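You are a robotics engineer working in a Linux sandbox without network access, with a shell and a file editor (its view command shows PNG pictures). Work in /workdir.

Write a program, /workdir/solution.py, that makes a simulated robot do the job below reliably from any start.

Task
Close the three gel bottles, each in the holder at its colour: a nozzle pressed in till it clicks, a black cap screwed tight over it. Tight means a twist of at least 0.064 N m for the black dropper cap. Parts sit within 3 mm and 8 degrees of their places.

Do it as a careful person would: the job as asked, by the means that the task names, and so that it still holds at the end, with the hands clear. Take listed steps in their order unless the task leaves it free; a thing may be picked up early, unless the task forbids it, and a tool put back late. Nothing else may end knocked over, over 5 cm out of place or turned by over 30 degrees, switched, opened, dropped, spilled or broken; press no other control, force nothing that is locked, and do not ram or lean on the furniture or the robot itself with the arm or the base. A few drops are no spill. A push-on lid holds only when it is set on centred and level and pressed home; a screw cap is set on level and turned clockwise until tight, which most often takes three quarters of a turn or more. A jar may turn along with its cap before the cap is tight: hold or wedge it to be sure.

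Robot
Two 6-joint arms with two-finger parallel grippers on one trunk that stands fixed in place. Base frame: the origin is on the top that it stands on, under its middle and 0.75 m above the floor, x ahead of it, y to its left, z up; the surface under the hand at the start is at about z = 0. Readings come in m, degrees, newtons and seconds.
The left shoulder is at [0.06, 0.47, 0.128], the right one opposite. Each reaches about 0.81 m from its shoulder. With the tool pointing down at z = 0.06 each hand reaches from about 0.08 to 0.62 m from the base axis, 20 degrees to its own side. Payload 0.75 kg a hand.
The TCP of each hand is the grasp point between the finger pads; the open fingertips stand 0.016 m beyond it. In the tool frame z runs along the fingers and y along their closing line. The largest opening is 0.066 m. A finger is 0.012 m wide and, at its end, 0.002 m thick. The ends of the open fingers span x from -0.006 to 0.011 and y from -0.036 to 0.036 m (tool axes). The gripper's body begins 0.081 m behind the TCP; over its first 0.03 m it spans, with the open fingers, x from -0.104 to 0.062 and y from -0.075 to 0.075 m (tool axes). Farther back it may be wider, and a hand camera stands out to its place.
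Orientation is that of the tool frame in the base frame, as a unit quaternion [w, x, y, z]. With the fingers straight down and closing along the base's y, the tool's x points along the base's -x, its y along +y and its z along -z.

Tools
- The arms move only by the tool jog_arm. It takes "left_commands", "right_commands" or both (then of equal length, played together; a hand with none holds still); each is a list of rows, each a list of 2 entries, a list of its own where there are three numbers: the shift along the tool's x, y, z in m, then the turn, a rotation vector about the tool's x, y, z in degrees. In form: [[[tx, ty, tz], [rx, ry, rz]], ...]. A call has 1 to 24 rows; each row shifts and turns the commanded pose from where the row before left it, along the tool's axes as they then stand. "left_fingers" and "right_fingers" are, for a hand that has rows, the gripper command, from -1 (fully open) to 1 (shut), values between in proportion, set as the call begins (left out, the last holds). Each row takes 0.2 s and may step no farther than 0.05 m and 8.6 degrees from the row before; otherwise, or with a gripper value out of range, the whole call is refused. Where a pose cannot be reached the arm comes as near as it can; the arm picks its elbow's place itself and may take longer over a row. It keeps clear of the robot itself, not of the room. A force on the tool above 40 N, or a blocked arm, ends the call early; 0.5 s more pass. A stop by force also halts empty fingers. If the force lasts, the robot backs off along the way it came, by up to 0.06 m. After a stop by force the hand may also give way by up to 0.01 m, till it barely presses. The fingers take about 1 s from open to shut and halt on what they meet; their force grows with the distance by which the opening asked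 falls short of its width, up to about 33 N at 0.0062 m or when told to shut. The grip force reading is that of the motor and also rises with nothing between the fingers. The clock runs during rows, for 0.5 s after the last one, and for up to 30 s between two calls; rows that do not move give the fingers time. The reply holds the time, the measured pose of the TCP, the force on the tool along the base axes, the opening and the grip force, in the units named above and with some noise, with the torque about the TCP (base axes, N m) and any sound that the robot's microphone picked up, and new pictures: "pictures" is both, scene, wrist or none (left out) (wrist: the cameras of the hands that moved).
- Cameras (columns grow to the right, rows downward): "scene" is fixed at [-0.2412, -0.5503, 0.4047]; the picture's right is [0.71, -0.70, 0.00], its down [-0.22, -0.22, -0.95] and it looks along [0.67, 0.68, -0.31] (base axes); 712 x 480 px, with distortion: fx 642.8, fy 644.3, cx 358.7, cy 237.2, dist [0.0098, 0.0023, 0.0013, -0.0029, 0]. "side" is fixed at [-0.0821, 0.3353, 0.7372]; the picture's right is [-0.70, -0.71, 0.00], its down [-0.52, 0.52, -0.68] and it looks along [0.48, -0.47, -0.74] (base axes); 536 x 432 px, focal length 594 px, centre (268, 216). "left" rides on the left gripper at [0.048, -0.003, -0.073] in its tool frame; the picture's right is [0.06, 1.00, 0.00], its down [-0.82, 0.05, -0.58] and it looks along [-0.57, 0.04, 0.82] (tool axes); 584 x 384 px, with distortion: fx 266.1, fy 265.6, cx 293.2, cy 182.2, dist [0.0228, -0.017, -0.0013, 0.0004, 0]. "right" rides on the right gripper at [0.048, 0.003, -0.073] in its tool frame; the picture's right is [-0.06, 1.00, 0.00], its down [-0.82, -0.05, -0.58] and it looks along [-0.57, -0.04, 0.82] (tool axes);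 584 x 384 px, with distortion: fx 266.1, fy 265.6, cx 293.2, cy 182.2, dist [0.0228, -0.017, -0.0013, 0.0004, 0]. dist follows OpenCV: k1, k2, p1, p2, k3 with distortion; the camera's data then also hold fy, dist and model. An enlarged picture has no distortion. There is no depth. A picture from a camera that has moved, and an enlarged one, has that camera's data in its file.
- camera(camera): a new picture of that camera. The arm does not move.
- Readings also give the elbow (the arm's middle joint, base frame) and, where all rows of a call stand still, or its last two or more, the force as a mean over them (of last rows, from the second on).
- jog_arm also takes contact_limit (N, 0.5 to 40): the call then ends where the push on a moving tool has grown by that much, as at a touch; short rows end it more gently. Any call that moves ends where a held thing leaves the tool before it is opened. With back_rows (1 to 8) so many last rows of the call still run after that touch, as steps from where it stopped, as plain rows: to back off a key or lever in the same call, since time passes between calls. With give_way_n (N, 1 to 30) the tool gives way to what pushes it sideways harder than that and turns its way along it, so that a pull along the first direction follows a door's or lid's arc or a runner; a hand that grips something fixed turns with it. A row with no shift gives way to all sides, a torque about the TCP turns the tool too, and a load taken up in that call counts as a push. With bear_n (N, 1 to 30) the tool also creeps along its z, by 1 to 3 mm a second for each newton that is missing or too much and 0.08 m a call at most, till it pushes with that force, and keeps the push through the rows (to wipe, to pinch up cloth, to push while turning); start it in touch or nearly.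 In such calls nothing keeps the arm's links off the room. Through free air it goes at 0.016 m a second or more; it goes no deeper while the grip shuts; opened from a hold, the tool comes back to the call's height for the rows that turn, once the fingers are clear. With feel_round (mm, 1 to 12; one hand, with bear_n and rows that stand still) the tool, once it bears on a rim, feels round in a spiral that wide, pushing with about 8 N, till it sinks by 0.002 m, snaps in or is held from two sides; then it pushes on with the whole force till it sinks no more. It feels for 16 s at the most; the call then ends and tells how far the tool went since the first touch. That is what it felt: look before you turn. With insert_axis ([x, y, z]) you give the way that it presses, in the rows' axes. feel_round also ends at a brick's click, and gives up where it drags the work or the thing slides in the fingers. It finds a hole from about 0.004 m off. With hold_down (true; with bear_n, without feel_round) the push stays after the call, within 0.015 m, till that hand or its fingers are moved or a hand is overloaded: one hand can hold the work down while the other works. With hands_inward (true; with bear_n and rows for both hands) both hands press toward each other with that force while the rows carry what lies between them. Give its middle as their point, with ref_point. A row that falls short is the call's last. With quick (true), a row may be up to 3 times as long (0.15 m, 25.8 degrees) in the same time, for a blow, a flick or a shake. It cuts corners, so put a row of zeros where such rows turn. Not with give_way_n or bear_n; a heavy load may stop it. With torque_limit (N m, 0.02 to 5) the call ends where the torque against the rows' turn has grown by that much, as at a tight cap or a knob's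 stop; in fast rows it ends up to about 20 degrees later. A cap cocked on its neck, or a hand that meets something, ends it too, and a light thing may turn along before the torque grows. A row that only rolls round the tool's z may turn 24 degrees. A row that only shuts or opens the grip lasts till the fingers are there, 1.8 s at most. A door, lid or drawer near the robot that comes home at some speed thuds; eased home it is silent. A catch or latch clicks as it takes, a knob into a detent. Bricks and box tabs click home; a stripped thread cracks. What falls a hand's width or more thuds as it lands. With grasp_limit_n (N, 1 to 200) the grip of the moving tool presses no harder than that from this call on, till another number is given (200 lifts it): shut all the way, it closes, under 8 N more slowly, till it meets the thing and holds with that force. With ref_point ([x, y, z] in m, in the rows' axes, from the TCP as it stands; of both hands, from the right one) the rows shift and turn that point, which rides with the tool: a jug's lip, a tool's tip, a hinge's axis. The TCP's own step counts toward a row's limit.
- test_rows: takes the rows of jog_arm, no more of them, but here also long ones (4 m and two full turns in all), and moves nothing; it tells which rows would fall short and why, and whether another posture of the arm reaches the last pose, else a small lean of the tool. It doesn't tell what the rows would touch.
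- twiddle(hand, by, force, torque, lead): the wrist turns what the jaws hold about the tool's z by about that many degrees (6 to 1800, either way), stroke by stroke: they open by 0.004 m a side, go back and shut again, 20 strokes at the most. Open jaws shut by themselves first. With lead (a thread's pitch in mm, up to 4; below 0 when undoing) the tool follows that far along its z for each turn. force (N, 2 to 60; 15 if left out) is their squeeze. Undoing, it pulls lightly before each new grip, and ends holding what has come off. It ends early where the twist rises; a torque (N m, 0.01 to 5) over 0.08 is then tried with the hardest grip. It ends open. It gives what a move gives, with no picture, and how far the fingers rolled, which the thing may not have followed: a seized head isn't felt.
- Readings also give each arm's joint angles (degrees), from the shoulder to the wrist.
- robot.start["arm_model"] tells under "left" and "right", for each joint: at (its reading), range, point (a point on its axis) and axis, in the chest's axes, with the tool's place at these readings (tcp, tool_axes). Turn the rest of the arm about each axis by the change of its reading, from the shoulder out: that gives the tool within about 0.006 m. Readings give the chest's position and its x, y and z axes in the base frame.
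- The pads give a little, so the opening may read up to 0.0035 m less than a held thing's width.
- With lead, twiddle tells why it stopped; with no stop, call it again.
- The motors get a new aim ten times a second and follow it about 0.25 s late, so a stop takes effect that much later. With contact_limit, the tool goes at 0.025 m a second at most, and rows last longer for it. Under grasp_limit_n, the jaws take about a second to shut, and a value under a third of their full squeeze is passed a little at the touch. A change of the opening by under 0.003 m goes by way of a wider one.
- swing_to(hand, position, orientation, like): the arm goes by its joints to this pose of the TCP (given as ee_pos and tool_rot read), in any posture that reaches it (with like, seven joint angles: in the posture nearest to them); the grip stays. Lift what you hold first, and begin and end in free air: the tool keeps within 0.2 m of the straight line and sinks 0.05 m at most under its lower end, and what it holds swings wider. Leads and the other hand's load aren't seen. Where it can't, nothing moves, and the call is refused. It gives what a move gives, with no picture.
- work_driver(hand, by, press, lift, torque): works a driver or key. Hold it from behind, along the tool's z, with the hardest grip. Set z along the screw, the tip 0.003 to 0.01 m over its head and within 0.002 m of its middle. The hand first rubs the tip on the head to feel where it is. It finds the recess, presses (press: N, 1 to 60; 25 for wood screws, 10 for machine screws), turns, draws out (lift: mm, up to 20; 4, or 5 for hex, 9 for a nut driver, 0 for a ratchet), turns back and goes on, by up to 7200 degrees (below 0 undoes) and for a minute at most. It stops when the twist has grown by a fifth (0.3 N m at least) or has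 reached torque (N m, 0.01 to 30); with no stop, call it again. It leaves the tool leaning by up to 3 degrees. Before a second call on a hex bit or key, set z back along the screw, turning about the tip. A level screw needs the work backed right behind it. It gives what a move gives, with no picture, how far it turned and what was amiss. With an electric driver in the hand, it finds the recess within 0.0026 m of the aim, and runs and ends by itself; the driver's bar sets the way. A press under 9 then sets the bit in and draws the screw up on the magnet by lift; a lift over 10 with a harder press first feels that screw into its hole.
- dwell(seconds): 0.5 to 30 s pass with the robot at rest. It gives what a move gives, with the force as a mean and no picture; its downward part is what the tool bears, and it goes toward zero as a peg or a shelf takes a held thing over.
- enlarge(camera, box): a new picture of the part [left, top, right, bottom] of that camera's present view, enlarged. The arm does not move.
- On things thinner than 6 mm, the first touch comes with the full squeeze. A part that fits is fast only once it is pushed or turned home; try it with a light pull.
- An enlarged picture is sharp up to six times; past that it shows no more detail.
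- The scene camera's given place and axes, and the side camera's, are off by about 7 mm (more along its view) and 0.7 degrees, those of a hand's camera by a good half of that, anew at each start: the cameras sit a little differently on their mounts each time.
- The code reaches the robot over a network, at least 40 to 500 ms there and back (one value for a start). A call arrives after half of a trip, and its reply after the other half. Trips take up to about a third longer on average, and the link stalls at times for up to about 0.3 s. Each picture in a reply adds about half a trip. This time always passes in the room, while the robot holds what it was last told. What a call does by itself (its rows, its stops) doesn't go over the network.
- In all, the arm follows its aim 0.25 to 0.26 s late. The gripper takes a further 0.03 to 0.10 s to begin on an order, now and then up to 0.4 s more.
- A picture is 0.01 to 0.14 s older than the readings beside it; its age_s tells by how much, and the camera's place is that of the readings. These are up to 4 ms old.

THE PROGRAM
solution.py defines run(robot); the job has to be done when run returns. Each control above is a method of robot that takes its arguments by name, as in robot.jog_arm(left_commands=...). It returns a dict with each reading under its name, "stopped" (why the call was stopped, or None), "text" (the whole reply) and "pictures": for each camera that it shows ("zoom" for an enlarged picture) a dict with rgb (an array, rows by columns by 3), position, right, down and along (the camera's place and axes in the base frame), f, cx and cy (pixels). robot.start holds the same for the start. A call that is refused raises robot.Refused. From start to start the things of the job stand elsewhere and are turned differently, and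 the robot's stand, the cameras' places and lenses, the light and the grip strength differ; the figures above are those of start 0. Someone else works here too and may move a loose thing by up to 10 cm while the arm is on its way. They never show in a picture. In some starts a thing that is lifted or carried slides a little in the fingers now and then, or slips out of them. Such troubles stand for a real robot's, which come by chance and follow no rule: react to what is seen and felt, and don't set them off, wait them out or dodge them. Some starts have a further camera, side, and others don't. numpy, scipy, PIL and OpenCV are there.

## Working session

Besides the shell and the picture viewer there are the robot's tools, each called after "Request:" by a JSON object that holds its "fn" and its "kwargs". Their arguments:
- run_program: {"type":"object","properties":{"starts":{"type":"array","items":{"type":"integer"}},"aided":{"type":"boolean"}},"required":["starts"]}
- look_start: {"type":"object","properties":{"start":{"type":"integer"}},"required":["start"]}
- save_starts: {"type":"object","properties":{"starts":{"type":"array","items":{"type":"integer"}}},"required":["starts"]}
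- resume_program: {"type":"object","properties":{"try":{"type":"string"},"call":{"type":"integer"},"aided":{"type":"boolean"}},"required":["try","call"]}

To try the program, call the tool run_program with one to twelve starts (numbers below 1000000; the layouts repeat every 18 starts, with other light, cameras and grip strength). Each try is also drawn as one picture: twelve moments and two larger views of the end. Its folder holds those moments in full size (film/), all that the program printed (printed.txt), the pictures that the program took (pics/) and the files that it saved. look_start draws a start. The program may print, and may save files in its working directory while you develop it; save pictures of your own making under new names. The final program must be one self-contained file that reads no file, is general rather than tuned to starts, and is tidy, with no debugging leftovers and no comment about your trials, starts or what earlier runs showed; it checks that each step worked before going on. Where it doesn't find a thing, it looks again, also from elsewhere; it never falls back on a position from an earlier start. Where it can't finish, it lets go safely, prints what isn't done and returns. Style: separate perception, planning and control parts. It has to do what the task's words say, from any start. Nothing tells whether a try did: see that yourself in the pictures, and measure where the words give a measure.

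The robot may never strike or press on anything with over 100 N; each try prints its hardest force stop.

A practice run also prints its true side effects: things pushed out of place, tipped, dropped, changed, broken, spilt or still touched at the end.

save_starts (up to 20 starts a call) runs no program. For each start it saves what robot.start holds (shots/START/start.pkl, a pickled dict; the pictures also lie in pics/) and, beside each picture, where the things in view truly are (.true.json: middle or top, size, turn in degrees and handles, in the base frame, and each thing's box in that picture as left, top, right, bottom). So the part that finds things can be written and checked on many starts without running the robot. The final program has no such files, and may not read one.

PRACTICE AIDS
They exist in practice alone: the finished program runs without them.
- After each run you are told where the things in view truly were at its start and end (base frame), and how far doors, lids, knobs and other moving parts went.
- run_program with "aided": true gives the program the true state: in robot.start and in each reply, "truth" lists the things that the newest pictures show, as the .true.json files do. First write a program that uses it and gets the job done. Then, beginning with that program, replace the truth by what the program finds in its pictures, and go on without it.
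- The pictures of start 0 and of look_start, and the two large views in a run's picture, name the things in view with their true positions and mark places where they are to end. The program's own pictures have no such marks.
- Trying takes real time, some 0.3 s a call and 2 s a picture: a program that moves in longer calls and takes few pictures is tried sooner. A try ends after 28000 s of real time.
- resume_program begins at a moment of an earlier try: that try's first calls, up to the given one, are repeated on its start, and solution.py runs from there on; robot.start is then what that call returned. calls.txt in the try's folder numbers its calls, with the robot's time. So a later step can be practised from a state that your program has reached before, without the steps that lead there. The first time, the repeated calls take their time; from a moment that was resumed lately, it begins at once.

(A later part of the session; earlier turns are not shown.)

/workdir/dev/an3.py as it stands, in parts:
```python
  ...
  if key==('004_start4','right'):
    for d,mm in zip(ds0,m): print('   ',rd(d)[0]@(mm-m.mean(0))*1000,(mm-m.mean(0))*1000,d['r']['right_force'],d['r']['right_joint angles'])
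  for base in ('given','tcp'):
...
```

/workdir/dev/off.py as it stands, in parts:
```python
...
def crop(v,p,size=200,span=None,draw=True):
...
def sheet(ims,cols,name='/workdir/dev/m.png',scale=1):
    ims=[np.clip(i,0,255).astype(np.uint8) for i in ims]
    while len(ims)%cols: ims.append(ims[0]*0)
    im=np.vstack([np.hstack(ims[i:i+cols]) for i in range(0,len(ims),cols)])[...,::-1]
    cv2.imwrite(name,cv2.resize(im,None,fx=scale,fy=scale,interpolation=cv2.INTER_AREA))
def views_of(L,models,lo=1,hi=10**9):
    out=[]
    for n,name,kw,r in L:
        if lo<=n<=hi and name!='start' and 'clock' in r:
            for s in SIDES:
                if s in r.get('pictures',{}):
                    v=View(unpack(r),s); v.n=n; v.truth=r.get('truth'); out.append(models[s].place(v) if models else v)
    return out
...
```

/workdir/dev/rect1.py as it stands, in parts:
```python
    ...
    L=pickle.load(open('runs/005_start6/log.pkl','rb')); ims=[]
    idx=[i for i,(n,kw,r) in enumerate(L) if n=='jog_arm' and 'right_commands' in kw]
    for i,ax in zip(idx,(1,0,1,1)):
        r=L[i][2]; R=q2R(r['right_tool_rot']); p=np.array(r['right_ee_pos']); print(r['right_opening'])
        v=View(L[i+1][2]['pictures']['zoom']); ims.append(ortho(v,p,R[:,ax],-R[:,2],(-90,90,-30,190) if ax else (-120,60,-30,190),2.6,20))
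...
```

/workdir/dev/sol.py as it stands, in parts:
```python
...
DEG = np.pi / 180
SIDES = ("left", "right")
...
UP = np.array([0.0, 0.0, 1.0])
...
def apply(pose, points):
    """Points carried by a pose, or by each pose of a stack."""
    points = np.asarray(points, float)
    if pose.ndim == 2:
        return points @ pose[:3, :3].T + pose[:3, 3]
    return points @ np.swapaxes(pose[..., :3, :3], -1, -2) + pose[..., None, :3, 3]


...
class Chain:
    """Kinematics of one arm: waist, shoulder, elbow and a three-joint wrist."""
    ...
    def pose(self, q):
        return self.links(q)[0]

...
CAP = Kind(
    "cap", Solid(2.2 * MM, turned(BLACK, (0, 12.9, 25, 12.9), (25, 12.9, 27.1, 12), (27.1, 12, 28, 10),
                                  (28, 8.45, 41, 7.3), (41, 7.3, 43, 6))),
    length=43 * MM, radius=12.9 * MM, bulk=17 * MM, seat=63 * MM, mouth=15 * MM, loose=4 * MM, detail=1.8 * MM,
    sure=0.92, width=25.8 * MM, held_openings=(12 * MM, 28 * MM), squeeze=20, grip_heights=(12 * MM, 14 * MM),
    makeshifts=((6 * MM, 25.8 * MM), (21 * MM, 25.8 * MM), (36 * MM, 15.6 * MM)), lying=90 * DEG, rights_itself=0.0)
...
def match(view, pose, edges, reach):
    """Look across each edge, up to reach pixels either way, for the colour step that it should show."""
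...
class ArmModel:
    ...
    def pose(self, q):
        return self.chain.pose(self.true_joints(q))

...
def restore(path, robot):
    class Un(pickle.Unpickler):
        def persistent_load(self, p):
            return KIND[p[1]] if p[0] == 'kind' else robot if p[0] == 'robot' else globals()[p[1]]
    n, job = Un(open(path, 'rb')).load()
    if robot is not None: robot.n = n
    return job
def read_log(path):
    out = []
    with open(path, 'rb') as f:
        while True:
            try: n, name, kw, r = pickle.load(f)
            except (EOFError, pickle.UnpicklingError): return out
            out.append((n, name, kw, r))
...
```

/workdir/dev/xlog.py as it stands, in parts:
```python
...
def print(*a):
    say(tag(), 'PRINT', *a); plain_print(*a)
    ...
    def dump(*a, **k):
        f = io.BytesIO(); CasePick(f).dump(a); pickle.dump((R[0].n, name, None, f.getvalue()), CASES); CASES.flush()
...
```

Request:
{"fn": "run_program", "kwargs": {"starts": [6013,6014,6015,6016,6018,6019,6020,6021,6022,6024,6025,6026], "aided": true}}

```text
start 6013: the program ran to its end; ended at 1452 s after 780 calls; force stops 0; side effects: none; picture: runs/027_start6013/film.png
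truly, at the start (base frame, m): bottle holder middle [0.261, 0.025, 0.022], turned -92.0 degrees; green gel bottle middle [0.345, 0.221, 0.047], turned 177.0 degrees; red gel bottle middle [0.193, 0.114, 0.047], turned 43.0 degrees; blue gel bottle middle [0.289, 0.339, 0.017], turned 20.0 degrees; dropper nozzle middle [0.415, 0.079, 0.025], turned 68.0 degrees; dropper nozzle middle [0.339, 0.04, 0.025], turned -75.0 degrees; dropper nozzle middle [0.444, -0.041, 0.016], turned 73.0 degrees; black dropper cap middle [0.153, -0.045, 0.012], turned 108.0 degrees; black dropper cap middle [0.282, -0.153, 0.031], turned 39.0 degrees; black dropper cap middle [0.393, -0.116, 0.031], turned -115.0 degrees; grey project board middle [0.31, 0.024, 0.011], turned -92.0 degrees; leaflet middle [0.581, -0.014, 0.133], turned -90.0 degrees
truly, at the end (base frame, m): bottle holder middle [0.258, 0.024, 0.022], turned -92.0 degrees; green gel bottle middle [0.265, 0.086, 0.053], turned 86.0 degrees; red gel bottle middle [0.262, 0.024, 0.053], turned -4.0 degrees; blue gel bottle middle [0.26, -0.038, 0.053], turned -94.0 degrees; dropper nozzle middle [0.265, 0.086, 0.098], turned 8.0 degrees; dropper nozzle middle [0.262, 0.024, 0.098], turned -92.0 degrees; dropper nozzle middle [0.26, -0.038, 0.098], turned -35.0 degrees; black dropper cap middle [0.265, 0.086, 0.099], turned 82.0 degrees; black dropper cap middle [0.26, -0.038, 0.099], turned 52.0 degrees; black dropper cap middle [0.262, 0.024, 0.099], turned -82.0 degrees; blue painting t-shirt middle [0.322, -0.627, 0.044]
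The red bottle's nozzle has clicked in.
The green bottle's nozzle has clicked in.
Looking again: the nozzle is not gripped squarely.
The blue bottle's nozzle has clicked in.
The blue bottle's cap is tight at 0.112 N m.
The red bottle's cap is tight at 0.136 N m.
The green bottle's cap is tight at 0.111 N m.
All three bottles are closed.

start 6014: the program ran to its end; ended at 1575 s after 845 calls; force stops 0; side effects: none; picture: runs/027_start6014/film.png
truly, at the start (base frame, m): bottle holder middle [0.18, -0.009, 0.022], turned -10.0 degrees; green gel bottle middle [0.321, 0.107, 0.047], turned -170.0 degrees; red gel bottle middle [0.087, 0.13, 0.017], turned -168.0 degrees; blue gel bottle middle [0.285, 0.285, 0.017], turned -105.0 degrees; dropper nozzle middle [0.368, 0.06, 0.025], turned -22.0 degrees; dropper nozzle middle [0.384, 0.018, 0.025], turned 173.0 degrees; dropper nozzle middle [0.281, -0.086, 0.025], turned -157.0 degrees; black dropper cap middle [0.126, -0.102, 0.031], turned 31.0 degrees; black dropper cap middle [0.254, -0.184, 0.031], turned -169.0 degrees; black dropper cap middle [0.306, -0.163, 0.031], turned -93.0 degrees; leaflet middle [0.532, 0.035, 0.133], turned -90.0 degrees; grey project board middle [0.255, -0.019, 0.011], turned -93.0 degrees
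truly, at the end (base frame, m): bottle holder middle [0.179, -0.009, 0.022], turned -11.0 degrees; green gel bottle middle [0.119, 0.007, 0.053], turned -103.0 degrees; red gel bottle middle [0.18, -0.005, 0.053], turned 167.0 degrees; blue gel bottle middle [0.241, -0.017, 0.053], turned -103.0 degrees; dropper nozzle middle [0.18, -0.005, 0.098], turned -22.0 degrees; dropper nozzle middle [0.119, 0.007, 0.098], turned -173.0 degrees; dropper nozzle middle [0.241, -0.017, 0.098], turned -158.0 degrees; black dropper cap middle [0.119, 0.007, 0.099], turned -13.0 degrees; black dropper cap middle [0.18, -0.005, 0.099], turned -140.0 degrees; black dropper cap middle [0.241, -0.017, 0.099], turned -89.0 degrees; blue painting t-shirt middle [0.272, -0.727, 0.044]
The blue bottle's nozzle has clicked in.
The red bottle's nozzle has clicked in.
Looking again: the nozzle is not gripped squarely.
The green bottle's nozzle has clicked in.
The green bottle's cap is tight at 0.178 N m.
The blue bottle's cap is tight at 0.115 N m.
The red bottle's cap is tight at 0.119 N m.
All three bottles are closed.

start 6015: the program ran to its end; ended at 2658 s after 1141 calls; force stops 0; side effects: none; picture: runs/027_start6015/film.png
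truly, at the start (base frame, m): bottle holder middle [0.188, -0.002, 0.022], turned 35.0 degrees; green gel bottle middle [0.307, 0.141, 0.047], turned 86.0 degrees; red gel bottle middle [0.133, 0.152, 0.047], turned 91.0 degrees; blue gel bottle middle [0.236, 0.321, 0.038], turned 167.0 degrees; dropper nozzle middle [0.377, 0.043, 0.025], turned 81.0 degrees; dropper nozzle middle [0.377, -0.005, 0.016], turned -85.0 degrees; dropper nozzle middle [0.339, -0.07, 0.028], turned -86.0 degrees; black dropper cap middle [0.148, -0.172, 0.031], turned 145.0 degrees; black dropper cap middle [0.234, -0.303, 0.012], turned 179.0 degrees; black dropper cap middle [0.325, -0.142, 0.031], turned 44.0 degrees; leaflet middle [0.52, 0.019, 0.133], turned -89.0 degrees; grey project board middle [0.256, -0.028, 0.011], turned -86.0 degrees
truly, at the end (base frame, m): bottle holder middle [0.186, -0.006, 0.022], turned 35.0 degrees; green gel bottle middle [0.133, -0.039, 0.053], turned 34.0 degrees; red gel bottle middle [0.184, -0.003, 0.053], turned 123.0 degrees; blue gel bottle middle [0.234, 0.033, 0.053], turned 33.0 degrees; dropper nozzle middle [0.234, 0.033, 0.098], turned 67.0 degrees; dropper nozzle middle [0.133, -0.039, 0.098], turned 119.0 degrees; dropper nozzle middle [0.184, -0.003, 0.098], turned -70.0 degrees; black dropper cap middle [0.133, -0.039, 0.099], turned 149.0 degrees; black dropper cap middle [0.184, -0.003, 0.099], turned 62.0 degrees; black dropper cap middle [0.234, 0.033, 0.099], turned 60.0 degrees; blue painting t-shirt middle [0.272, -0.677, 0.044]
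The blue bottle's nozzle has clicked in.
The red bottle's nozzle has clicked in.
The green bottle's nozzle has clicked in.
The green bottle's cap is tight at 0.139 N m.
The blue bottle's cap is tight at 0.139 N m.
Looking again: something is in the way of the right hand.
Looking again: something is in the way of the right hand.
Looking again: something is in the way of the right hand.
Looking again: something is in the way of the right hand.
Looking again: something is in the way of the right hand.
Looking again: something is in the way of the right hand.
Looking again: something is in the way of the right hand.
The red bottle's cap is tight at 0.110 N m.
All three bottles are closed.

start 6016: the program ran to its end; ended at 1366 s after 796 calls; force stops 0; side effects: none; picture: runs/027_start6016/film.png
truly, at the start (base frame, m): bottle holder middle [0.265, 0.096, 0.022], turned -90.0 degrees; green gel bottle middle [0.391, 0.193, 0.047], turned 22.0 degrees; red gel bottle middle [0.144, 0.143, 0.038], turned 110.0 degrees; blue gel bottle middle [0.31, 0.28, 0.047], turned -127.0 degrees; dropper nozzle middle [0.394, 0.145, 0.028], turned -90.0 degrees; dropper nozzle middle [0.347, 0.114, 0.025], turned -154.0 degrees; dropper nozzle middle [0.475, 0.024, 0.01], turned -102.0 degrees; black dropper cap middle [0.206, -0.065, 0.031], turned 117.0 degrees; black dropper cap middle [0.29, -0.125, 0.031], turned 163.0 degrees; black dropper cap middle [0.347, -0.047, 0.031], turned -113.0 degrees; grey project board middle [0.314, 0.096, 0.011], turned -90.0 degrees; leaflet middle [0.583, 0.092, 0.133], turned -90.0 degrees
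truly, at the end (base frame, m): bottle holder middle [0.263, 0.099, 0.022], turned -91.0 degrees; green gel bottle middle [0.267, 0.16, 0.053], turned -2.0 degrees; red gel bottle middle [0.267, 0.099, 0.053], turned 87.0 degrees; blue gel bottle middle [0.266, 0.037, 0.053], turned 177.0 degrees; dropper nozzle middle [0.267, 0.099, 0.098], turned -157.0 degrees; dropper nozzle middle [0.266, 0.037, 0.098], turned -79.0 degrees; black dropper cap middle [0.267, 0.099, 0.099], turned 126.0 degrees; black dropper cap middle [0.267, 0.16, 0.099], turned -136.0 degrees; black dropper cap middle [0.266, 0.037, 0.099], turned -113.0 degrees; blue painting t-shirt middle [0.322, -0.577, 0.044]; grey project board middle [0.313, 0.097, 0.011], turned -90.0 degrees
The red bottle's nozzle has clicked in.
The green bottle's nozzle has clicked in.
The blue bottle's nozzle has clicked in.
The blue bottle's cap is tight at 0.108 N m.
The red bottle's cap is tight at 0.193 N m.
The green bottle's cap is tight at 0.189 N m.
All three bottles are closed.

start 6018: the program ran to its end; ended at 1670 s after 807 calls; force stops 0; side effects: none; picture: runs/027_start6018/film.png
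truly, at the start (base frame, m): bottle holder middle [0.259, -0.025, 0.022], turned -89.0 degrees; green gel bottle middle [0.394, 0.14, 0.047], turned -98.0 degrees; red gel bottle middle [0.117, 0.072, 0.017], turned -156.0 degrees; blue gel bottle middle [0.307, 0.161, 0.047], turned -11.0 degrees; dropper nozzle middle [0.359, 0.073, 0.025], turned -88.0 degrees; dropper nozzle middle [0.418, -0.03, 0.025], turned 151.0 degrees; dropper nozzle middle [0.342, -0.077, 0.025], turned -123.0 degrees; black dropper cap middle [0.188, -0.124, 0.031], turned -121.0 degrees; black dropper cap middle [0.312, -0.229, 0.031], turned -89.0 degrees; black dropper cap middle [0.361, -0.143, 0.031], turned -99.0 degrees; grey project board middle [0.308, -0.024, 0.011], turned -89.0 degrees; leaflet middle [0.564, -0.044, 0.133], turned -92.0 degrees
truly, at the end (base frame, m): bottle holder middle [0.254, -0.03, 0.022], turned -90.0 degrees; green gel bottle middle [0.258, 0.032, 0.053], turned 178.0 degrees; red gel bottle middle [0.258, -0.03, 0.053], turned 88.0 degrees; blue gel bottle middle [0.258, -0.092, 0.053], turned -92.0 degrees; dropper nozzle middle [0.258, 0.032, 0.098], turned -90.0 degrees; dropper nozzle middle [0.258, -0.03, 0.098], turned 44.0 degrees; dropper nozzle middle [0.258, -0.092, 0.098], turned -126.0 degrees; black dropper cap middle [0.258, -0.092, 0.099], turned -122.0 degrees; black dropper cap middle [0.258, 0.032, 0.099], turned -76.0 degrees; black dropper cap middle [0.258, -0.03, 0.099], turned -79.0 degrees; blue painting t-shirt middle [0.322, -0.677, 0.044]
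The blue bottle's nozzle has clicked in.
The green bottle's nozzle has clicked in.
Looking again: the nozzle is not gripped squarely.
The red bottle's nozzle has clicked in.
The blue bottle's cap is tight at 0.122 N m.
The red bottle's cap is tight at 0.112 N m.
The green bottle's cap is tight at 0.208 N m.
All three bottles are closed.

start 6019: the program ran to its end; ended at 1471 s after 812 calls; force stops 0; side effects: none; picture: runs/027_start6019/film.png
truly, at the start (base frame, m): bottle holder middle [0.267, 0.128, 0.022], turned -93.0 degrees; green gel bottle middle [0.438, 0.243, 0.047], turned -172.0 degrees; red gel bottle middle [0.248, 0.318, 0.047], turned 81.0 degrees; blue gel bottle middle [0.482, 0.424, 0.017], turned -167.0 degrees; dropper nozzle middle [0.444, 0.14, 0.025], turned -101.0 degrees; dropper nozzle middle [0.468, 0.098, 0.007], turned -80.0 degrees; dropper nozzle middle [0.438, 0.066, 0.025], turned 118.0 degrees; black dropper cap middle [0.276, -0.019, 0.031], turned -179.0 degrees; black dropper cap middle [0.331, -0.08, 0.031], turned -96.0 degrees; black dropper cap middle [0.436, -0.048, 0.031], turned -47.0 degrees; grey project board middle [0.316, 0.126, 0.011], turned -93.0 degrees; leaflet middle [0.581, 0.112, 0.133], turned -89.0 degrees
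truly, at the end (base frame, m): bottle holder middle [0.265, 0.129, 0.022], turned -93.0 degrees; green gel bottle middle [0.273, 0.191, 0.053], turned 85.0 degrees; red gel bottle middle [0.269, 0.129, 0.053], turned -5.0 degrees; blue gel bottle middle [0.266, 0.067, 0.053], turned 175.0 degrees; dropper nozzle middle [0.27, 0.129, 0.098], turned -116.0 degrees; dropper nozzle middle [0.273, 0.191, 0.098], turned 158.0 degrees; dropper nozzle middle [0.266, 0.067, 0.098], turned 98.0 degrees; black dropper cap middle [0.266, 0.067, 0.099], turned -178.0 degrees; black dropper cap middle [0.269, 0.129, 0.099], turned -46.0 degrees; black dropper cap middle [0.273, 0.191, 0.099], turned 24.0 degrees; blue painting t-shirt middle [0.322, -0.577, 0.044]; grey project board middle [0.316, 0.126, 0.011], turned -93.0 degrees
The blue bottle's nozzle has clicked in.
The red bottle's nozzle has clicked in.
The green bottle's nozzle has clicked in.
The blue bottle's cap is tight at 0.115 N m.
The red bottle's cap is tight at 0.112 N m.
The green bottle's cap is tight at 0.234 N m.
All three bottles are closed.

start 6020: the program ran to its end; ended at 1752 s after 936 calls; force stops 0; side effects: none; picture: runs/027_start6020/film.png
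truly, at the start (base frame, m): bottle holder middle [0.255, 0.045, 0.022], turned 172.0 degrees; green gel bottle middle [0.474, 0.173, 0.033], turned 170.0 degrees; red gel bottle middle [0.198, 0.198, 0.047], turned -179.0 degrees; blue gel bottle middle [0.299, 0.263, 0.047], turned -95.0 degrees; dropper nozzle middle [0.437, 0.108, 0.016], turned 33.0 degrees; dropper nozzle middle [0.444, 0.023, 0.007], turned -97.0 degrees; dropper nozzle middle [0.336, -0.026, 0.025], turned -128.0 degrees; black dropper cap middle [0.161, -0.03, 0.031], turned -43.0 degrees; black dropper cap middle [0.287, -0.165, 0.031], turned 142.0 degrees; black dropper cap middle [0.384, -0.102, 0.031], turned -9.0 degrees; grey project board middle [0.289, 0.053, 0.011], turned -96.0 degrees; leaflet middle [0.584, 0.037, 0.133], turned -91.0 degrees
truly, at the end (base frame, m): bottle holder middle [0.254, 0.052, 0.022], turned 172.0 degrees; green gel bottle middle [0.314, 0.039, 0.053], turned -100.0 degrees; red gel bottle middle [0.253, 0.048, 0.053], turned 170.0 degrees; blue gel bottle middle [0.192, 0.057, 0.053], turned -100.0 degrees; dropper nozzle middle [0.314, 0.039, 0.099], turned 142.0 degrees; dropper nozzle middle [0.253, 0.047, 0.098], turned -147.0 degrees; dropper nozzle middle [0.192, 0.057, 0.098], turned -117.0 degrees; black dropper cap middle [0.192, 0.057, 0.099], turned -37.0 degrees; black dropper cap middle [0.314, 0.038, 0.099], turned 166.0 degrees; black dropper cap middle [0.253, 0.048, 0.099], turned 10.0 degrees; blue painting t-shirt middle [0.322, -0.627, 0.044]; grey project board middle [0.288, 0.055, 0.011], turned -96.0 degrees
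Looking again: the nozzle is not where it was.
The green bottle's nozzle has clicked in.
Looking again: something is in the way of the left hand.
The red bottle's nozzle has clicked in.
The blue bottle's nozzle has clicked in.
The blue bottle's cap is tight at 0.115 N m.
The red bottle's cap is tight at 0.336 N m.
The green bottle's cap is tight at 0.118 N m.
All three bottles are closed.

start 6021: the program ran to its end; ended at 1492 s after 796 calls; force stops 0; side effects: none; picture: runs/027_start6021/film.png
truly, at the start (base frame, m): bottle holder middle [0.226, 0.009, 0.022], turned 27.0 degrees; green gel bottle middle [0.324, 0.241, 0.047], turned 171.0 degrees; red gel bottle middle [0.07, 0.147, 0.022], turned -85.0 degrees; blue gel bottle middle [0.267, 0.267, 0.047], turned -89.0 degrees; dropper nozzle middle [0.377, 0.134, 0.025], turned 35.0 degrees; dropper nozzle middle [0.366, 0.055, 0.025], turned 152.0 degrees; dropper nozzle middle [0.368, -0.008, 0.025], turned 65.0 degrees; black dropper cap middle [0.075, -0.051, 0.022], turned -14.0 degrees; black dropper cap middle [0.265, -0.143, 0.031], turned -89.0 degrees; black dropper cap middle [0.298, -0.097, 0.031], turned -122.0 degrees; grey project board middle [0.261, 0.062, 0.011], turned -89.0 degrees; leaflet middle [0.517, 0.117, 0.133], turned -92.0 degrees
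truly, at the end (base frame, m): bottle holder middle [0.224, 0.01, 0.022], turned 27.0 degrees; green gel bottle middle [0.167, -0.015, 0.053], turned 115.0 degrees; red gel bottle middle [0.222, 0.014, 0.053], turned -64.0 degrees; blue gel bottle middle [0.277, 0.043, 0.053], turned -154.0 degrees; dropper nozzle middle [0.167, -0.014, 0.098], turned 79.0 degrees; dropper nozzle middle [0.277, 0.043, 0.098], turned -92.0 degrees; dropper nozzle middle [0.222, 0.014, 0.098], turned 0.0 degrees; black dropper cap middle [0.167, -0.015, 0.099], turned 162.0 degrees; black dropper cap middle [0.277, 0.043, 0.099], turned -135.0 degrees; black dropper cap middle [0.222, 0.014, 0.099], turned -110.0 degrees; blue painting t-shirt middle [0.272, -0.627, 0.044]; grey project board middle [0.26, 0.062, 0.011], turned -89.0 degrees; leaflet middle [0.517, 0.117, 0.133], turned -92.0 degrees
The blue bottle's nozzle has clicked in.
The red bottle's nozzle has clicked in.
The green bottle's nozzle has clicked in.
The green bottle's cap is tight at 0.252 N m.
The red bottle's cap is tight at 0.115 N m.
The blue bottle's cap is tight at 0.134 N m.
All three bottles are closed.

start 6022: the program ran to its end; ended at 1539 s after 741 calls; force stops 0; side effects: none; picture: runs/027_start6022/film.png
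truly, at the start (base frame, m): bottle holder middle [0.18, -0.009, 0.022], turned 6.0 degrees; green gel bottle middle [0.343, 0.185, 0.047], turned -39.0 degrees; red gel bottle middle [0.209, 0.183, 0.047], turned -9.0 degrees; blue gel bottle middle [0.271, 0.241, 0.047], turned 89.0 degrees; dropper nozzle middle [0.355, 0.126, 0.025], turned -72.0 degrees; dropper nozzle middle [0.302, 0.023, 0.025], turned -140.0 degrees; dropper nozzle middle [0.322, -0.024, 0.025], turned 30.0 degrees; black dropper cap middle [0.15, -0.115, 0.031], turned -46.0 degrees; black dropper cap middle [0.251, -0.229, 0.012], turned 1.0 degrees; black dropper cap middle [0.37, -0.108, 0.031], turned -2.0 degrees; leaflet middle [0.5, 0.125, 0.133], turned -91.0 degrees; grey project board middle [0.251, 0.053, 0.011], turned -89.0 degrees
truly, at the end (base frame, m): bottle holder middle [0.177, -0.011, 0.022], turned 6.0 degrees; green gel bottle middle [0.115, -0.014, 0.053], turned 4.0 degrees; red gel bottle middle [0.177, -0.007, 0.053], turned 4.0 degrees; blue gel bottle middle [0.238, -0.001, 0.053], turned -176.0 degrees; dropper nozzle middle [0.115, -0.014, 0.098], turned -15.0 degrees; dropper nozzle middle [0.238, -0.001, 0.098], turned 153.0 degrees; dropper nozzle middle [0.177, -0.007, 0.098], turned 3.0 degrees; black dropper cap middle [0.115, -0.014, 0.099], turned -42.0 degrees; black dropper cap middle [0.177, -0.007, 0.099], turned -53.0 degrees; black dropper cap middle [0.238, -0.001, 0.099], turned 4.0 degrees; blue painting t-shirt middle [0.272, -0.627, 0.044]; leaflet middle [0.5, 0.125, 0.133], turned -91.0 degrees; grey project board middle [0.251, 0.052, 0.011], turned -89.0 degrees
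The blue bottle's nozzle has clicked in.
The red bottle's nozzle has clicked in.
The green bottle's nozzle has clicked in.
The green bottle's cap is tight at 0.293 N m.
The blue bottle's cap is tight at 0.112 N m.
The red bottle's cap is tight at 0.290 N m.
All three bottles are closed.

start 6024: the program ran to its end; ended at 1516 s after 800 calls; force stops 0; side effects: none; picture: runs/027_start6024/film.png
truly, at the start (base frame, m): bottle holder middle [0.256, 0.049, 0.022], turned 85.0 degrees; green gel bottle middle [0.404, 0.155, 0.047], turned -43.0 degrees; red gel bottle middle [0.189, 0.22, 0.047], turned 15.0 degrees; blue gel bottle middle [0.31, 0.314, 0.022], turned -178.0 degrees; dropper nozzle middle [0.339, 0.072, 0.025], turned -167.0 degrees; dropper nozzle middle [0.406, 0.025, 0.025], turned 153.0 degrees; dropper nozzle middle [0.348, -0.078, 0.025], turned 72.0 degrees; black dropper cap middle [0.214, -0.165, 0.031], turned -78.0 degrees; black dropper cap middle [0.324, -0.21, 0.031], turned 4.0 degrees; black dropper cap middle [0.375, -0.124, 0.031], turned -47.0 degrees; grey project board middle [0.293, 0.02, 0.011], turned -88.0 degrees; leaflet middle [0.549, 0.014, 0.133], turned -90.0 degrees
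truly, at the end (base frame, m): bottle holder middle [0.254, 0.054, 0.022], turned 84.0 degrees; green gel bottle middle [0.243, -0.008, 0.053], turned -98.0 degrees; red gel bottle middle [0.25, 0.054, 0.053], turned -8.0 degrees; blue gel bottle middle [0.256, 0.116, 0.053], turned -98.0 degrees; dropper nozzle middle [0.25, 0.054, 0.098], turned 127.0 degrees; dropper nozzle middle [0.256, 0.116, 0.098], turned -112.0 degrees; dropper nozzle middle [0.243, -0.008, 0.098], turned 80.0 degrees; black dropper cap middle [0.243, -0.008, 0.099], turned -85.0 degrees; black dropper cap middle [0.256, 0.116, 0.099], turned 63.0 degrees; black dropper cap middle [0.25, 0.054, 0.099], turned -39.0 degrees; blue painting t-shirt middle [0.322, -0.677, 0.044]
The red bottle's nozzle has clicked in.
The green bottle's nozzle has clicked in.
The blue bottle's nozzle has clicked in.
The green bottle's cap is tight at 0.164 N m.
Looking again: the cap is not where it was.
The red bottle's cap is tight at 0.127 N m.
The blue bottle's cap is tight at 0.148 N m.
All three bottles are closed.

start 6025: the program ran to its end; ended at 1538 s after 810 calls; force stops 0; side effects: none; picture: runs/027_start6025/film.png
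truly, at the start (base frame, m): bottle holder middle [0.156, 0.0, 0.022], turned -90.0 degrees; green gel bottle middle [0.327, 0.099, 0.047], turned -150.0 degrees; red gel bottle middle [0.091, 0.181, 0.047], turned -50.0 degrees; blue gel bottle middle [0.217, 0.238, 0.047], turned -16.0 degrees; dropper nozzle middle [0.32, 0.041, 0.025], turned 31.0 degrees; dropper nozzle middle [0.318, -0.011, 0.025], turned 100.0 degrees; dropper nozzle middle [0.238, -0.042, 0.025], turned 36.0 degrees; black dropper cap middle [0.175, -0.161, 0.031], turned -136.0 degrees; black dropper cap middle [0.205, -0.205, 0.031], turned -90.0 degrees; black dropper cap middle [0.359, -0.153, 0.019], turned 132.0 degrees; leaflet middle [0.47, 0.0, 0.133], turned -90.0 degrees; grey project board middle [0.205, 0.0, 0.011], turned -90.0 degrees
truly, at the end (base frame, m): bottle holder middle [0.155, 0.002, 0.022], turned -91.0 degrees; green gel bottle middle [0.16, 0.064, 0.053], turned 177.0 degrees; red gel bottle middle [0.159, 0.002, 0.053], turned -93.0 degrees; blue gel bottle middle [0.159, -0.06, 0.053], turned -93.0 degrees; dropper nozzle middle [0.16, 0.065, 0.099], turned -18.0 degrees; dropper nozzle middle [0.159, 0.002, 0.098], turned 24.0 degrees; dropper nozzle middle [0.159, -0.059, 0.098], turned 55.0 degrees; black dropper cap middle [0.159, -0.06, 0.099], turned -132.0 degrees; black dropper cap middle [0.159, 0.002, 0.099], turned -65.0 degrees; black dropper cap middle [0.16, 0.064, 0.099], turned 106.0 degrees; blue painting t-shirt middle [0.222, -0.677, 0.044]
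The blue bottle's nozzle has clicked in.
The red bottle's nozzle has clicked in.
The green bottle's nozzle has clicked in.
The blue bottle's cap is tight at 0.130 N m.
The red bottle's cap is tight at 0.117 N m.
Looking again: the cap is not where it was.
The green bottle's cap is tight at 0.302 N m.
All three bottles are closed.

start 6026: the program ran to its end; ended at 1429 s after 725 calls; force stops 0; side effects: none; picture: runs/027_start6026/film.png
truly, at the start (base frame, m): bottle holder middle [0.19, -0.079, 0.022], turned -151.0 degrees; green gel bottle middle [0.345, 0.044, 0.047], turned -109.0 degrees; red gel bottle middle [0.21, 0.074, 0.047], turned 7.0 degrees; blue gel bottle middle [0.248, 0.173, 0.047], turned 80.0 degrees; dropper nozzle middle [0.376, -0.038, 0.025], turned 138.0 degrees; dropper nozzle middle [0.331, -0.063, 0.028], turned -86.0 degrees; dropper nozzle middle [0.36, -0.095, 0.025], turned 79.0 degrees; black dropper cap middle [0.251, -0.203, 0.031], turned 37.0 degrees; black dropper cap middle [0.293, -0.266, 0.031], turned -92.0 degrees; black dropper cap middle [0.354, -0.246, 0.031], turned -68.0 degrees; grey project board middle [0.251, -0.069, 0.011], turned -86.0 degrees; leaflet middle [0.525, -0.037, 0.133], turned -92.0 degrees
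truly, at the end (base frame, m): bottle holder middle [0.188, -0.081, 0.022], turned -152.0 degrees; green gel bottle middle [0.245, -0.055, 0.053], turned -154.0 degrees; red gel bottle middle [0.19, -0.084, 0.053], turned -154.0 degrees; blue gel bottle middle [0.135, -0.113, 0.053], turned 26.0 degrees; dropper nozzle middle [0.135, -0.113, 0.098], turned 147.0 degrees; dropper nozzle middle [0.245, -0.055, 0.098], turned -74.0 degrees; dropper nozzle middle [0.19, -0.084, 0.098], turned -29.0 degrees; black dropper cap middle [0.19, -0.084, 0.099], turned 46.0 degrees; black dropper cap middle [0.135, -0.113, 0.099], turned -69.0 degrees; black dropper cap middle [0.245, -0.055, 0.099], turned -34.0 degrees; blue painting t-shirt middle [0.272, -0.727, 0.044]; grey project board middle [0.251, -0.069, 0.011], turned -86.0 degrees
The green bottle's nozzle has clicked in.
The red bottle's nozzle has clicked in.
The blue bottle's nozzle has clicked in.
The red bottle's cap is tight at 0.125 N m.
The blue bottle's cap is tight at 0.122 N m.
The green bottle's cap is tight at 0.113 N m.
All three bottles are closed.
```

```bash
cd /workdir && awk '/cap is tight/{c++} c>=2' runs/027_start6015/log.txt | grep -v "checkpoint\|holder\|in_hand" | cut -c1-170 | head -64
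```

```text
 588   1159 PRINT The blue bottle's cap is tight at 0.139 N m.
 592   1165 DONE [2, 3, 3]
 598   1184 closer [-0.2  0.1  0.  -1.2  1.2  1.4] cap [ 231. -297.   14.] lean 91 sc 0.82
 598   1184 PICK cap [ 231. -297.   14.] lean 91 sc 0.82 right slant 44 h 12 op 38 cost 5.4 to [240. -80.   9.] lean 0
 601   1202   confirm cap 1 [ 1.8  2.4 -0.4  5.6  0.  -0.1] 0.76
 604   1206 PRINT Looking again: something is in the way of the right hand.
 604   1206 RECOVER False [ 0.23 -0.3   0.01] None
 617   1242 review 4 cap [ 230. -297.   14.] lean 92 sc 0.91 missing [] cpu 119
 623   1263 closer [ 1.1 -0.3 -0.5 -1.6  0.  -1. ] cap [ 231. -298.   14.] lean 90 sc 0.72
 623   1263 PICK cap [ 231. -298.   14.] lean 90 sc 0.72 right slant 44 h 12 op 38 cost 5.3 to [240. -80.   9.] lean 0
 626   1283   confirm cap 1 [ 1.4 -2.3  1.1  4.6 -0.   2.5] 0.69
 629   1288 PRINT Looking again: something is in the way of the right hand.
 629   1288 RECOVER True [ 0.23 -0.3   0.01] None
 673   1410 review 18 cap [ 230. -297.   14.] lean 91 sc 0.87 missing [] cpu 177
 679   1457 closer [ 1.   0.1 -0.7 -0.6  0.  -0.5] cap [ 231. -297.   13.] lean 90 sc 0.67
 679   1457 PICK cap [ 231. -297.   13.] lean 90 sc 0.67 right slant 44 h 12 op 38 cost 5.4 to [240. -80.   9.] lean 0
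 681   1473   confirm cap 1 [ 1.3  2.1  0.1  6.   0.  -0.1] 0.71
 684   1478 PRINT Looking again: something is in the way of the right hand.
 684   1478 RECOVER True [ 0.23 -0.3   0.01] None
 728   1599 review 18 cap [ 230. -297.   14.] lean 90 sc 0.90 missing [] cpu 201
 734   1625 closer [-0.7  0.1  2.5 11.4  2.2  5.4] cap [ 231. -297.   13.] lean 102 sc 0.69
 734   1625 PICK cap [ 231. -297.   13.] lean 102 sc 0.69 right slant 48 h 12 op 38 cost 6.5 to [ 180. -200.    9.] lean 0
 736   1640   confirm cap 1 [ 2.1  3.9 -0.3  1.3  1.  -4.4] 0.82
 739   1644 PRINT Looking again: something is in the way of the right hand.
 739   1644 RECOVER True [ 0.23 -0.3   0.01] None
 787   1777 review 20 cap [ 230. -297.   14.] lean 94 sc 0.90 missing [] cpu 225
 793   1802 closer [ 0.3 -0.2 -0.4 -0.1 -0.2  1.6] cap [ 231. -297.   13.] lean 94 sc 0.78
 793   1802 PICK cap [ 231. -297.   13.] lean 94 sc 0.78 right slant 44 h 12 op 38 cost 5.4 to [240. -80.   9.] lean 0
 795   1814   confirm cap 1 [ 2.8  2.6 -0.6  2.8  0.5 -4.9] 0.80
 798   1818 PRINT Looking again: something is in the way of the right hand.
 798   1818 RECOVER True [ 0.23 -0.3   0.01] None
 842   1939 review 18 cap [ 230. -297.   14.] lean 90 sc 0.80 missing [] cpu 278
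 848   1986 closer [ 0.5  0.   0.9  2.5 -0.   0.2] cap [ 231. -297.   14.] lean 93 sc 0.69
 848   1986 PICK cap [ 231. -297.   14.] lean 93 sc 0.69 right slant 44 h 12 op 38 cost 5.5 to [240. -80.   9.] lean 0
 850   2002   confirm cap 1 [ 1.2 -3.6  0.4  3.1 -0.   1.4] 0.68
 853   2006 PRINT Looking again: something is in the way of the right hand.
 853   2006 RECOVER True [ 0.23 -0.3   0.01] None
 897   2127 review 18 cap [ 230. -297.   14.] lean 90 sc 0.91 missing [] cpu 300
 903   2151 closer [ 1.1  0.5  0.3  3.8 -0.   0.6] cap [ 231. -297.   13.] lean 94 sc 0.65
 903   2151 PICK cap [ 231. -297.   13.] lean 94 sc 0.65 right slant 44 h 12 op 38 cost 5.8 to [240. -80.   9.] lean 0
 905   2166   confirm cap 1 [ 1.2  2.6 -1.1 -0.   0.1 -1. ] 0.71
 908   2170 PRINT Looking again: something is in the way of the right hand.
 908   2170 RECOVER True [ 0.23 -0.3   0.01] None
 956   2302 review 20 cap [ 230. -297.   14.] lean 90 sc 0.90 missing [] cpu 323
 962   2327 closer [-1.3  0.   1.   2.3  0.9  6.9] cap [ 231. -297.   14.] lean 92 sc 0.72
 962   2327 PICK cap [ 231. -297.   14.] lean 92 sc 0.72 right slant 44 h 12 op 38 cost 5.0 to [240. -80.   9.] lean 0
 964   2344   confirm cap 1 [ 3.4 -4.2  0.9  2.7  0.5 -3.2] 0.76
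 970   2355   trim [ 0.6  0.1 -1. ] -> [-0.4  0.4 -0.1] calls 4
 971   2356   shut  op 25.2 F [-1.6, -0.1, 1.1] 
 978   2374   press 2.5 foot [239.  -80.2  10.8] lean 0.1 op 25.2 F [0.7, 4.1, 8.1] 
 982   2381 PUT [2, 3, 3]
 982   2381 PICK cap [239. -80.  26.] lean 0 sc 0.76 right slant 0 h 12 op 38 cost 0.7 last
 984   2388   confirm cap 1 [-1.6 -1.1  0.   0.   0.   0. ] 0.92
 988   2395   trim [-1.7  1.   1.6] -> [ 0.3 -0.1  0.4] calls 2
 989   2397   shut  op 25.3 F [0.7, 1.6, 0.8] 
 993   2407   stack True [ 0.7 -0.5  0.   0.   0.   0. ]
 993   2407   TRUE cap part [-2.5  1.4  0.7] seat [-3.1  0.9  0. ] rel(tool) [-0.6 -0.5 -0.7]
 999   2420   trim [-1. -0. -1.] -> [0.3 0.  0.6] calls 4
1000   2421   lower 8.1 foot [ 0.4  0.8 13.5] lean 0.4 op 25.3 F [0.8, -0.9, 1.6] 
1001   2423   press 3.5 foot [-0.6  0.   7.4] lean 0.9 op 25.3 F [0.5, 0.3, 3.0] 
1002   2424   press 3.5 foot [-0.4 -0.4  5.7] lean 0.9 op 25.3 F [-0.7, -2.7, 5.2] 
1003   2426   press 3.5 foot [0.2 0.4 5.7] lean 0.8 op 25.3 F [1.3, 3.9, 10.7] 
1004   2427   press 3 foot [0.2 0.3 5.7] lean 0.9 op 25.1 F [2.2, 3.8, 10.8] 
1017   2448   press 3 foot [ 0.  -0.2  4.6] lean 1.2 op 24.9 F [1.4, 1.7, 9.5] 
```

```bash
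cd /workdir && for s in 6013 6014 6018; do echo == $s; grep -v checkpoint runs/027_start$s/log.txt | grep -B9 -A8 "not gripped squarely" | grep -v "holder\|RECOVER" | cut -c1-150; done; echo == 6020;  grep -v checkpoint runs/027_start6020/log.txt | grep -B4 -A7 "in the way" | cut -c1-170
```

```text
== 6013
 219    486   press 9 foot [-0.7 -0.5  3.8] lean 0.3 op 12.5 F [4.3, -6.8, 15.5] 
 220    488   !! left None snap
 220    488   press 13 foot [-0.9 -0.   0.1] lean 0.5 op 12.5 F [4.5, -7.5, 15.8] snap
 220    488 PRINT The green bottle's nozzle has clicked in.
 224    493 DONE [2, 2, 1]
 224    493 PICK nozzle [446. -38.  13.] lean 0 sc 0.72 right slant 0 h 19 op 26 cost 3.4 last
 228    507   confirm nozzle 1 [-1.  0.  0.  0.  0. -0.] 0.82
 238    526   trim [ 0.3 -1.  -1.1] -> [-0.9  0.2 -2.8] calls 8
 239    527   shut  op 15.6 F [2.8, 3.2, 0.0] 
 239    527 PRINT Looking again: the nozzle is not gripped squarely.
 252    556 review 4 nozzle [446. -38.  13.] lean 0 sc 0.65 missing [] cpu 98
 252    556 PICK nozzle [446. -38.  13.] lean 0 sc 0.65 right slant 0 h 19 op 26 cost 3.4 last
 255    578   confirm nozzle 1 [-0.7 -0.1  0.   0.   0.  -0. ] 0.82
 259    586   trim [-2.1 -0.3 -2.2] -> [ 0.3  0.3 -0.3] calls 2
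 260    587   shut  op 12.2 F [2.3, 2.3, 0.4] 
 262    590   in_hand [ 0.2 -0.5 -0.4  2.6 -1.   0. ] 0.91 foot [ 3.1 -1.2 29.6] op 12.2
== 6014
 274    638   press 9 foot [-0.   1.9  2.1] lean 1.4 op 12.4 F [1.1, -2.8, 13.5] 
 275    640   !! left None snap
 275    640   press 13 foot [ 0.1  2.1 -1.8] lean 1.8 op 12.7 F [-0.1, 0.3, 14.0] snap
 275    640 PRINT The red bottle's nozzle has clicked in.
 279    646 DONE [2, 1, 2]
 279    646 PICK nozzle [377.  18.  22.] lean 0 sc 0.76 left slant 0 h 19 op 26 cost 0.5 last
 281    652   confirm nozzle 1 [ 0.8 -0.   0.   0.   0.   0. ] 0.87
 289    668   trim [-0.5 -0.3 -1. ] -> [ 0.3  0.  -0.5] calls 6
 290    669   shut  op 16.1 F [-0.3, 2.0, 0.3] 
 290    669 PRINT Looking again: the nozzle is not gripped squarely.
 303    700 review 4 nozzle [375.  19.  25.] lean 1 sc 0.68 missing [] cpu 120
 303    700 PICK nozzle [375.  19.  25.] lean 1 sc 0.68 left slant 0 h 19 op 26 cost 0.3 last
 305    708   confirm nozzle 1 [ 0.8 -0.3  0.   0.1  1.2  0. ] 0.87
 310    718   trim [-0.1  0.  -0.4] -> [ 0.2 -0.3  0.2] calls 3
 311    719   shut  op 12.3 F [5.2, -7.7, 1.2] 
 313    722   in_hand [-0.3  0.1 -0.3  0.6  0.4  0. ] 0.84 foot [ 2.6 -0.2 30.2] op 12.3
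== 6018
 277    686   press 9 foot [-0.1  0.2  5.8] lean 0.7 op 12.6 F [1.7, -4.3, 10.8] 
 278    688   !! left None snap
 278    688   press 13 foot [-0.5  1.   1.3] lean 1.0 op 12.6 F [0.8, -4.1, 12.4] snap
 278    688 PRINT The green bottle's nozzle has clicked in.
 282    694 DONE [1, 2, 2]
 282    694 PICK nozzle [414. -30.  22.] lean 0 sc 0.72 right slant 0 h 19 op 26 cost 1.3 last
 286    709   confirm nozzle 1 [-0.7 -0.3  0.   0.   0.  -0. ] 0.77
 296    730   trim [-0.2 -1.5 -3.5] -> [-0.4 -0.1 -1.3] calls 8
 297    731   shut  op 15.8 F [9.4, 12.5, 1.0] 
 297    731 PRINT Looking again: the nozzle is not gripped squarely.
 309    760 review 4 nozzle [416. -31.  22.] lean 0 sc 0.65 missing [] cpu 108
 309    760 PICK nozzle [416. -31.  22.] lean 0 sc 0.65 right slant 0 h 19 op 26 cost 1.4 last
 312    780   confirm nozzle 1 [-0.3  0.1  0.   0.   0.   0. ] 0.80
 322    801   trim [1.  0.  0.6] -> [ 0.7  0.5 -2. ] calls 8
 323    802   shut  op 12.5 F [-4.5, -4.2, -0.2] 
 325    806   in_hand [ 0.7 -0.4  0.7 -0.   1.6 -0.1] 0.91 foot [ 2.4  0.1 29. ] op 12.5
== 6020
 218    498   trim [0.8 0.9 6. ] -> [-0.1 -0.3 -0.8] calls 3
 219    499   shut  op 15.7 F [11.4, -13.9, 2.0] 
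 221    502   in_hand [-1.4 -0.2  0.4 -0.2  0.6 -0.3] 0.81 foot [16.9 -0.1  2.7] op 15.7
 224    512   in_hand [ 0.3 -0.2  0.2 -0.1 -0.4 -0.1] 0.84 foot [17.  -0.2  2.7] op 15.7
 226    517 PRINT Looking again: something is in the way of the left hand.
 226    517 RECOVER False [ 0.24 -0.04  0.08] nozzle
 236    543   holder True [ 0.8 -0.6  0.   0.   0.  -0.2] 0.95
 236    543 review 4 nozzle [243. -57.  17.] lean 102 sc 0.70 missing [] cpu 102
 236    543 LET GO
 239    562   press 2.5 foot [248.5 140.2  19.6] lean 101.6 op 15.7 F [-1.6, 4.0, 3.6] 
 240    563   press 2.5 foot [248.5 140.2  19.5] lean 101.6 op 15.7 F [-1.4, 3.2, 5.7] 
 244    569 PUT [1, 2, 1]
```

```bash
cd /workdir/dev && cat > t_6015.py <<'E'
from off import *
L=read_log('../runs/027_start6015/log.pkl')
ch=Chain(L[0][3],'right'); print((ch.limits/DEG).round())
for n,name,kw,r in L:
    if 600<=n<=604 or 682<=n<=683 or 964<=n<=968:
        rows=np.array(kw.get('right_commands',[[[0]*3]*2]))
        print(n,r['clock'],r['right_joint angles'],r['right_ee_pos'],r['right_force'],len(rows),(rows[:,0].sum(0)*1000).round(1),rows[:,1].sum(0).round(1), r['stopped'], [l for l in r['text'].splitlines() if ':' not in l or 'short' in l])
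job=restore('../runs/027_start6015/ck_598.pkl',None)
print((job.models['right'].errors/DEG).round(1))
V=views_of(L,job.models,601,601)+views_of(L,job.models,964,964)
p=[p for p in job.scene.loose if p.kind is CAP][0]
print([t for t in V[0].truth if 'cap' in t['name']][-1]); print(p.pose.round(3), apply(p.pose,UP*.0215))
W=views_of(L,job.models,593,598)
sheet([v.image for v in V]+[np.hstack([crop(v,p,192) for v in W]+[np.zeros((192,8,3))]).repeat(2,0)[:384,:584]],3,scale=.72)
E
OMP_NUM_THREADS=1 python3 t_6015.py
```

```text
[[-175.  175.]
 [-104.   70.]
 [   2.  178.]
 [-175.  175.]
 [-105.  126.]
 [-175.  175.]]
600 1200.5 [-5.0, -13.1, 0.0, 156.0, 54.2, 58.8, -133.6] [0.2254, -0.3455, 0.0518] [0.4, -1.0, 2.9] 15 [ 15.6 -13.8   7.2] [  6.4 -16.  -44.9] None []
601 1201.5 [-5.0, -13.1, 0.0, 156.0, 54.3, 58.7, -133.6] [0.2253, -0.3455, 0.0516] [0.5, -1.5, 3.8] 1 [0. 0. 0.] [0. 0. 0.] None []
602 1203.2 [-5.0, -13.0, 0.0, 156.1, 54.3, 58.7, -133.6] [0.2247, -0.3452, 0.0511] [1.6, -1.0, 2.8] 1 [0 0 0] [0 0 0] None []
603 1204.6 [-2.4, -9.6, 0.0, 156.7, 58.5, 56.9, -137.1] [0.2234, -0.3342, 0.0427] [0.7, -1.5, 4.2] 10 [-2.4  2.2 58.6] [-1.3 -5.8 -0.4] None ["right hand out of reach, approached as far as the arm can: row 3 (row 3: the arm would meet the robot's body; short by 0.006 m and 1.0 degrees)"]
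604 1205.8 [-2.4, -9.4, 0.0, 156.7, 58.5, 56.8, -137.4] [0.223, -0.3342, 0.0419] [-0.1, -0.3, -0.1] 2 [-1.1 -2.7 -1.9] [ 0.4  0.  -0.3] None []
682 1474.7 [-3.7, -14.0, 0.0, 155.5, 53.4, 58.9, -131.8] [0.2247, -0.343, 0.0543] [-0.2, -2.0, 3.3] 1 [0 0 0] [0 0 0] None []
683 1476.7 [1.2, -5.1, 0.0, 157.4, 65.3, 53.4, -142.4] [0.2255, -0.3211, 0.0301] [1.3, -1.2, 3.6] 10 [ 2.  -0.  58.3] [-0.4 -5.5  0.3] None ["right hand out of reach, approached as far as the arm can: row 6 (row 6: the arm would meet the robot's body; short by 0.005 m and 1.0 degrees)"]
964 2343.6 [-5.1, -7.9, 0.0, 151.9, 51.0, 63.1, -137.4] [0.2282, -0.346, 0.0521] [2.6, -1.0, 0.0] 1 [0. 0. 0.] [0. 0. 0.] None []
965 2345.1 [-5.3, -7.9, 0.0, 151.9, 51.0, 63.1, -137.5] [0.2286, -0.3464, 0.0521] [2.5, 1.5, -0.1] 1 [0 0 0] [0 0 0] None []
966 2347.7 [3.7, 2.7, 0.0, 155.4, 68.8, 53.8, -149.6] [0.225, -0.3086, 0.0154] [0.1, -0.1, 3.9] 9 [ 1.6 -0.1 54. ] [ 1.2 -3.2  1.8] None []
967 2349.0 [3.5, 2.7, 0.0, 155.4, 68.8, 53.9, -149.2] [0.2252, -0.309, 0.0155] [2.8, 1.3, -5.5] 2 [-1.4 -3.1 -1.7] [ 0.4 -0.1 -0.4] None []
968 2351.0 [3.6, 2.6, 0.0, 155.4, 68.2, 54.2, -148.8] [0.2235, -0.3089, 0.0163] [0.1, -0.1, -4.3] 6 [-0.7  0.9 -0. ] [-0.2 -0.2 -0.1] None []
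[-1.  -0.1 -0.2  2.8  1.3 -2.6  0.1  0.1 -0.1]
{'name': 'black dropper cap', 'centre': [0.235, 0.034, 0.099], 'size': [0.026, 0.025, 0.043], 'yaw': 60.0, 'tilt': 0, 'foot_top_z': [0.078, 0.121]}
[[ 0.    1.    0.    0.23]
 [ 0.02  0.   -1.   -0.28]
 [-1.    0.   -0.02  0.01]
 [ 0.    0.    0.    1.  ]] [ 0.23 -0.3   0.01]
```

View /workdir/dev/m.png

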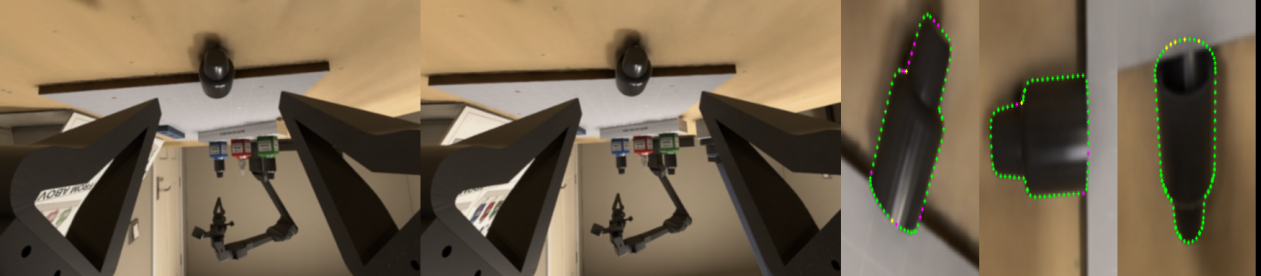

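```bash
cd /workdir/dev && cat > t_short.py <<'E'
from off import *
import re,collections
out=[]; allq=[]; other=collections.Counter()
for f in sorted(glob.glob('../runs/0[012]*/log.pkl')):
    if f[8:11]<'006': continue
    L=read_log(f)
    for n,name,kw,r in L:
        for s in SIDES:
            if f'{s}_commands' in kw and 'text' in r:
                ls=[l for l in r['text'].splitlines() if 'short' in l or 'reach' in l]
                q=np.array(r[f'{s}_joint angles'])[[0,1,3,4,5,6]]
                if ls: out.append((f[8:-8],n,s,q,r[f'{s}_ee_pos'],ls[0],len(kw[f'{s}_commands'])))
                else: allq.append((s=='left',*q))
        for l in r.get('text','').splitlines():
            if not re.match(r'(left|right|chest|clock)[_ :]',l) or 'hand' in l: other[re.sub(r'[-\d.]+','#',l)[:130]]+=1
pickle.dump((out,np.array(allq)),open('short.pkl','wb'))
for o in out: print(o[0],o[1],o[2][0],o[3].round().astype(int),np.round(o[4],2),o[6],re.sub(r'.*?\(row','(row',o[5],1)[:90])
for k,v in other.most_common(25): print(v,k)
E
OMP_NUM_THREADS=1 python3 t_short.py | tail -70
```

```text
Traceback (most recent call last):
  File "/workdir/dev/t_short.py", line 6, in <module>
    L=read_log(f)
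  File "/workdir/dev/sol.py", line 2341, in read_log
    try: n, name, kw, r = pickle.load(f)
         ^^^^^^^^^^^^^^
ValueError: too many values to unpack (expected 4)
```

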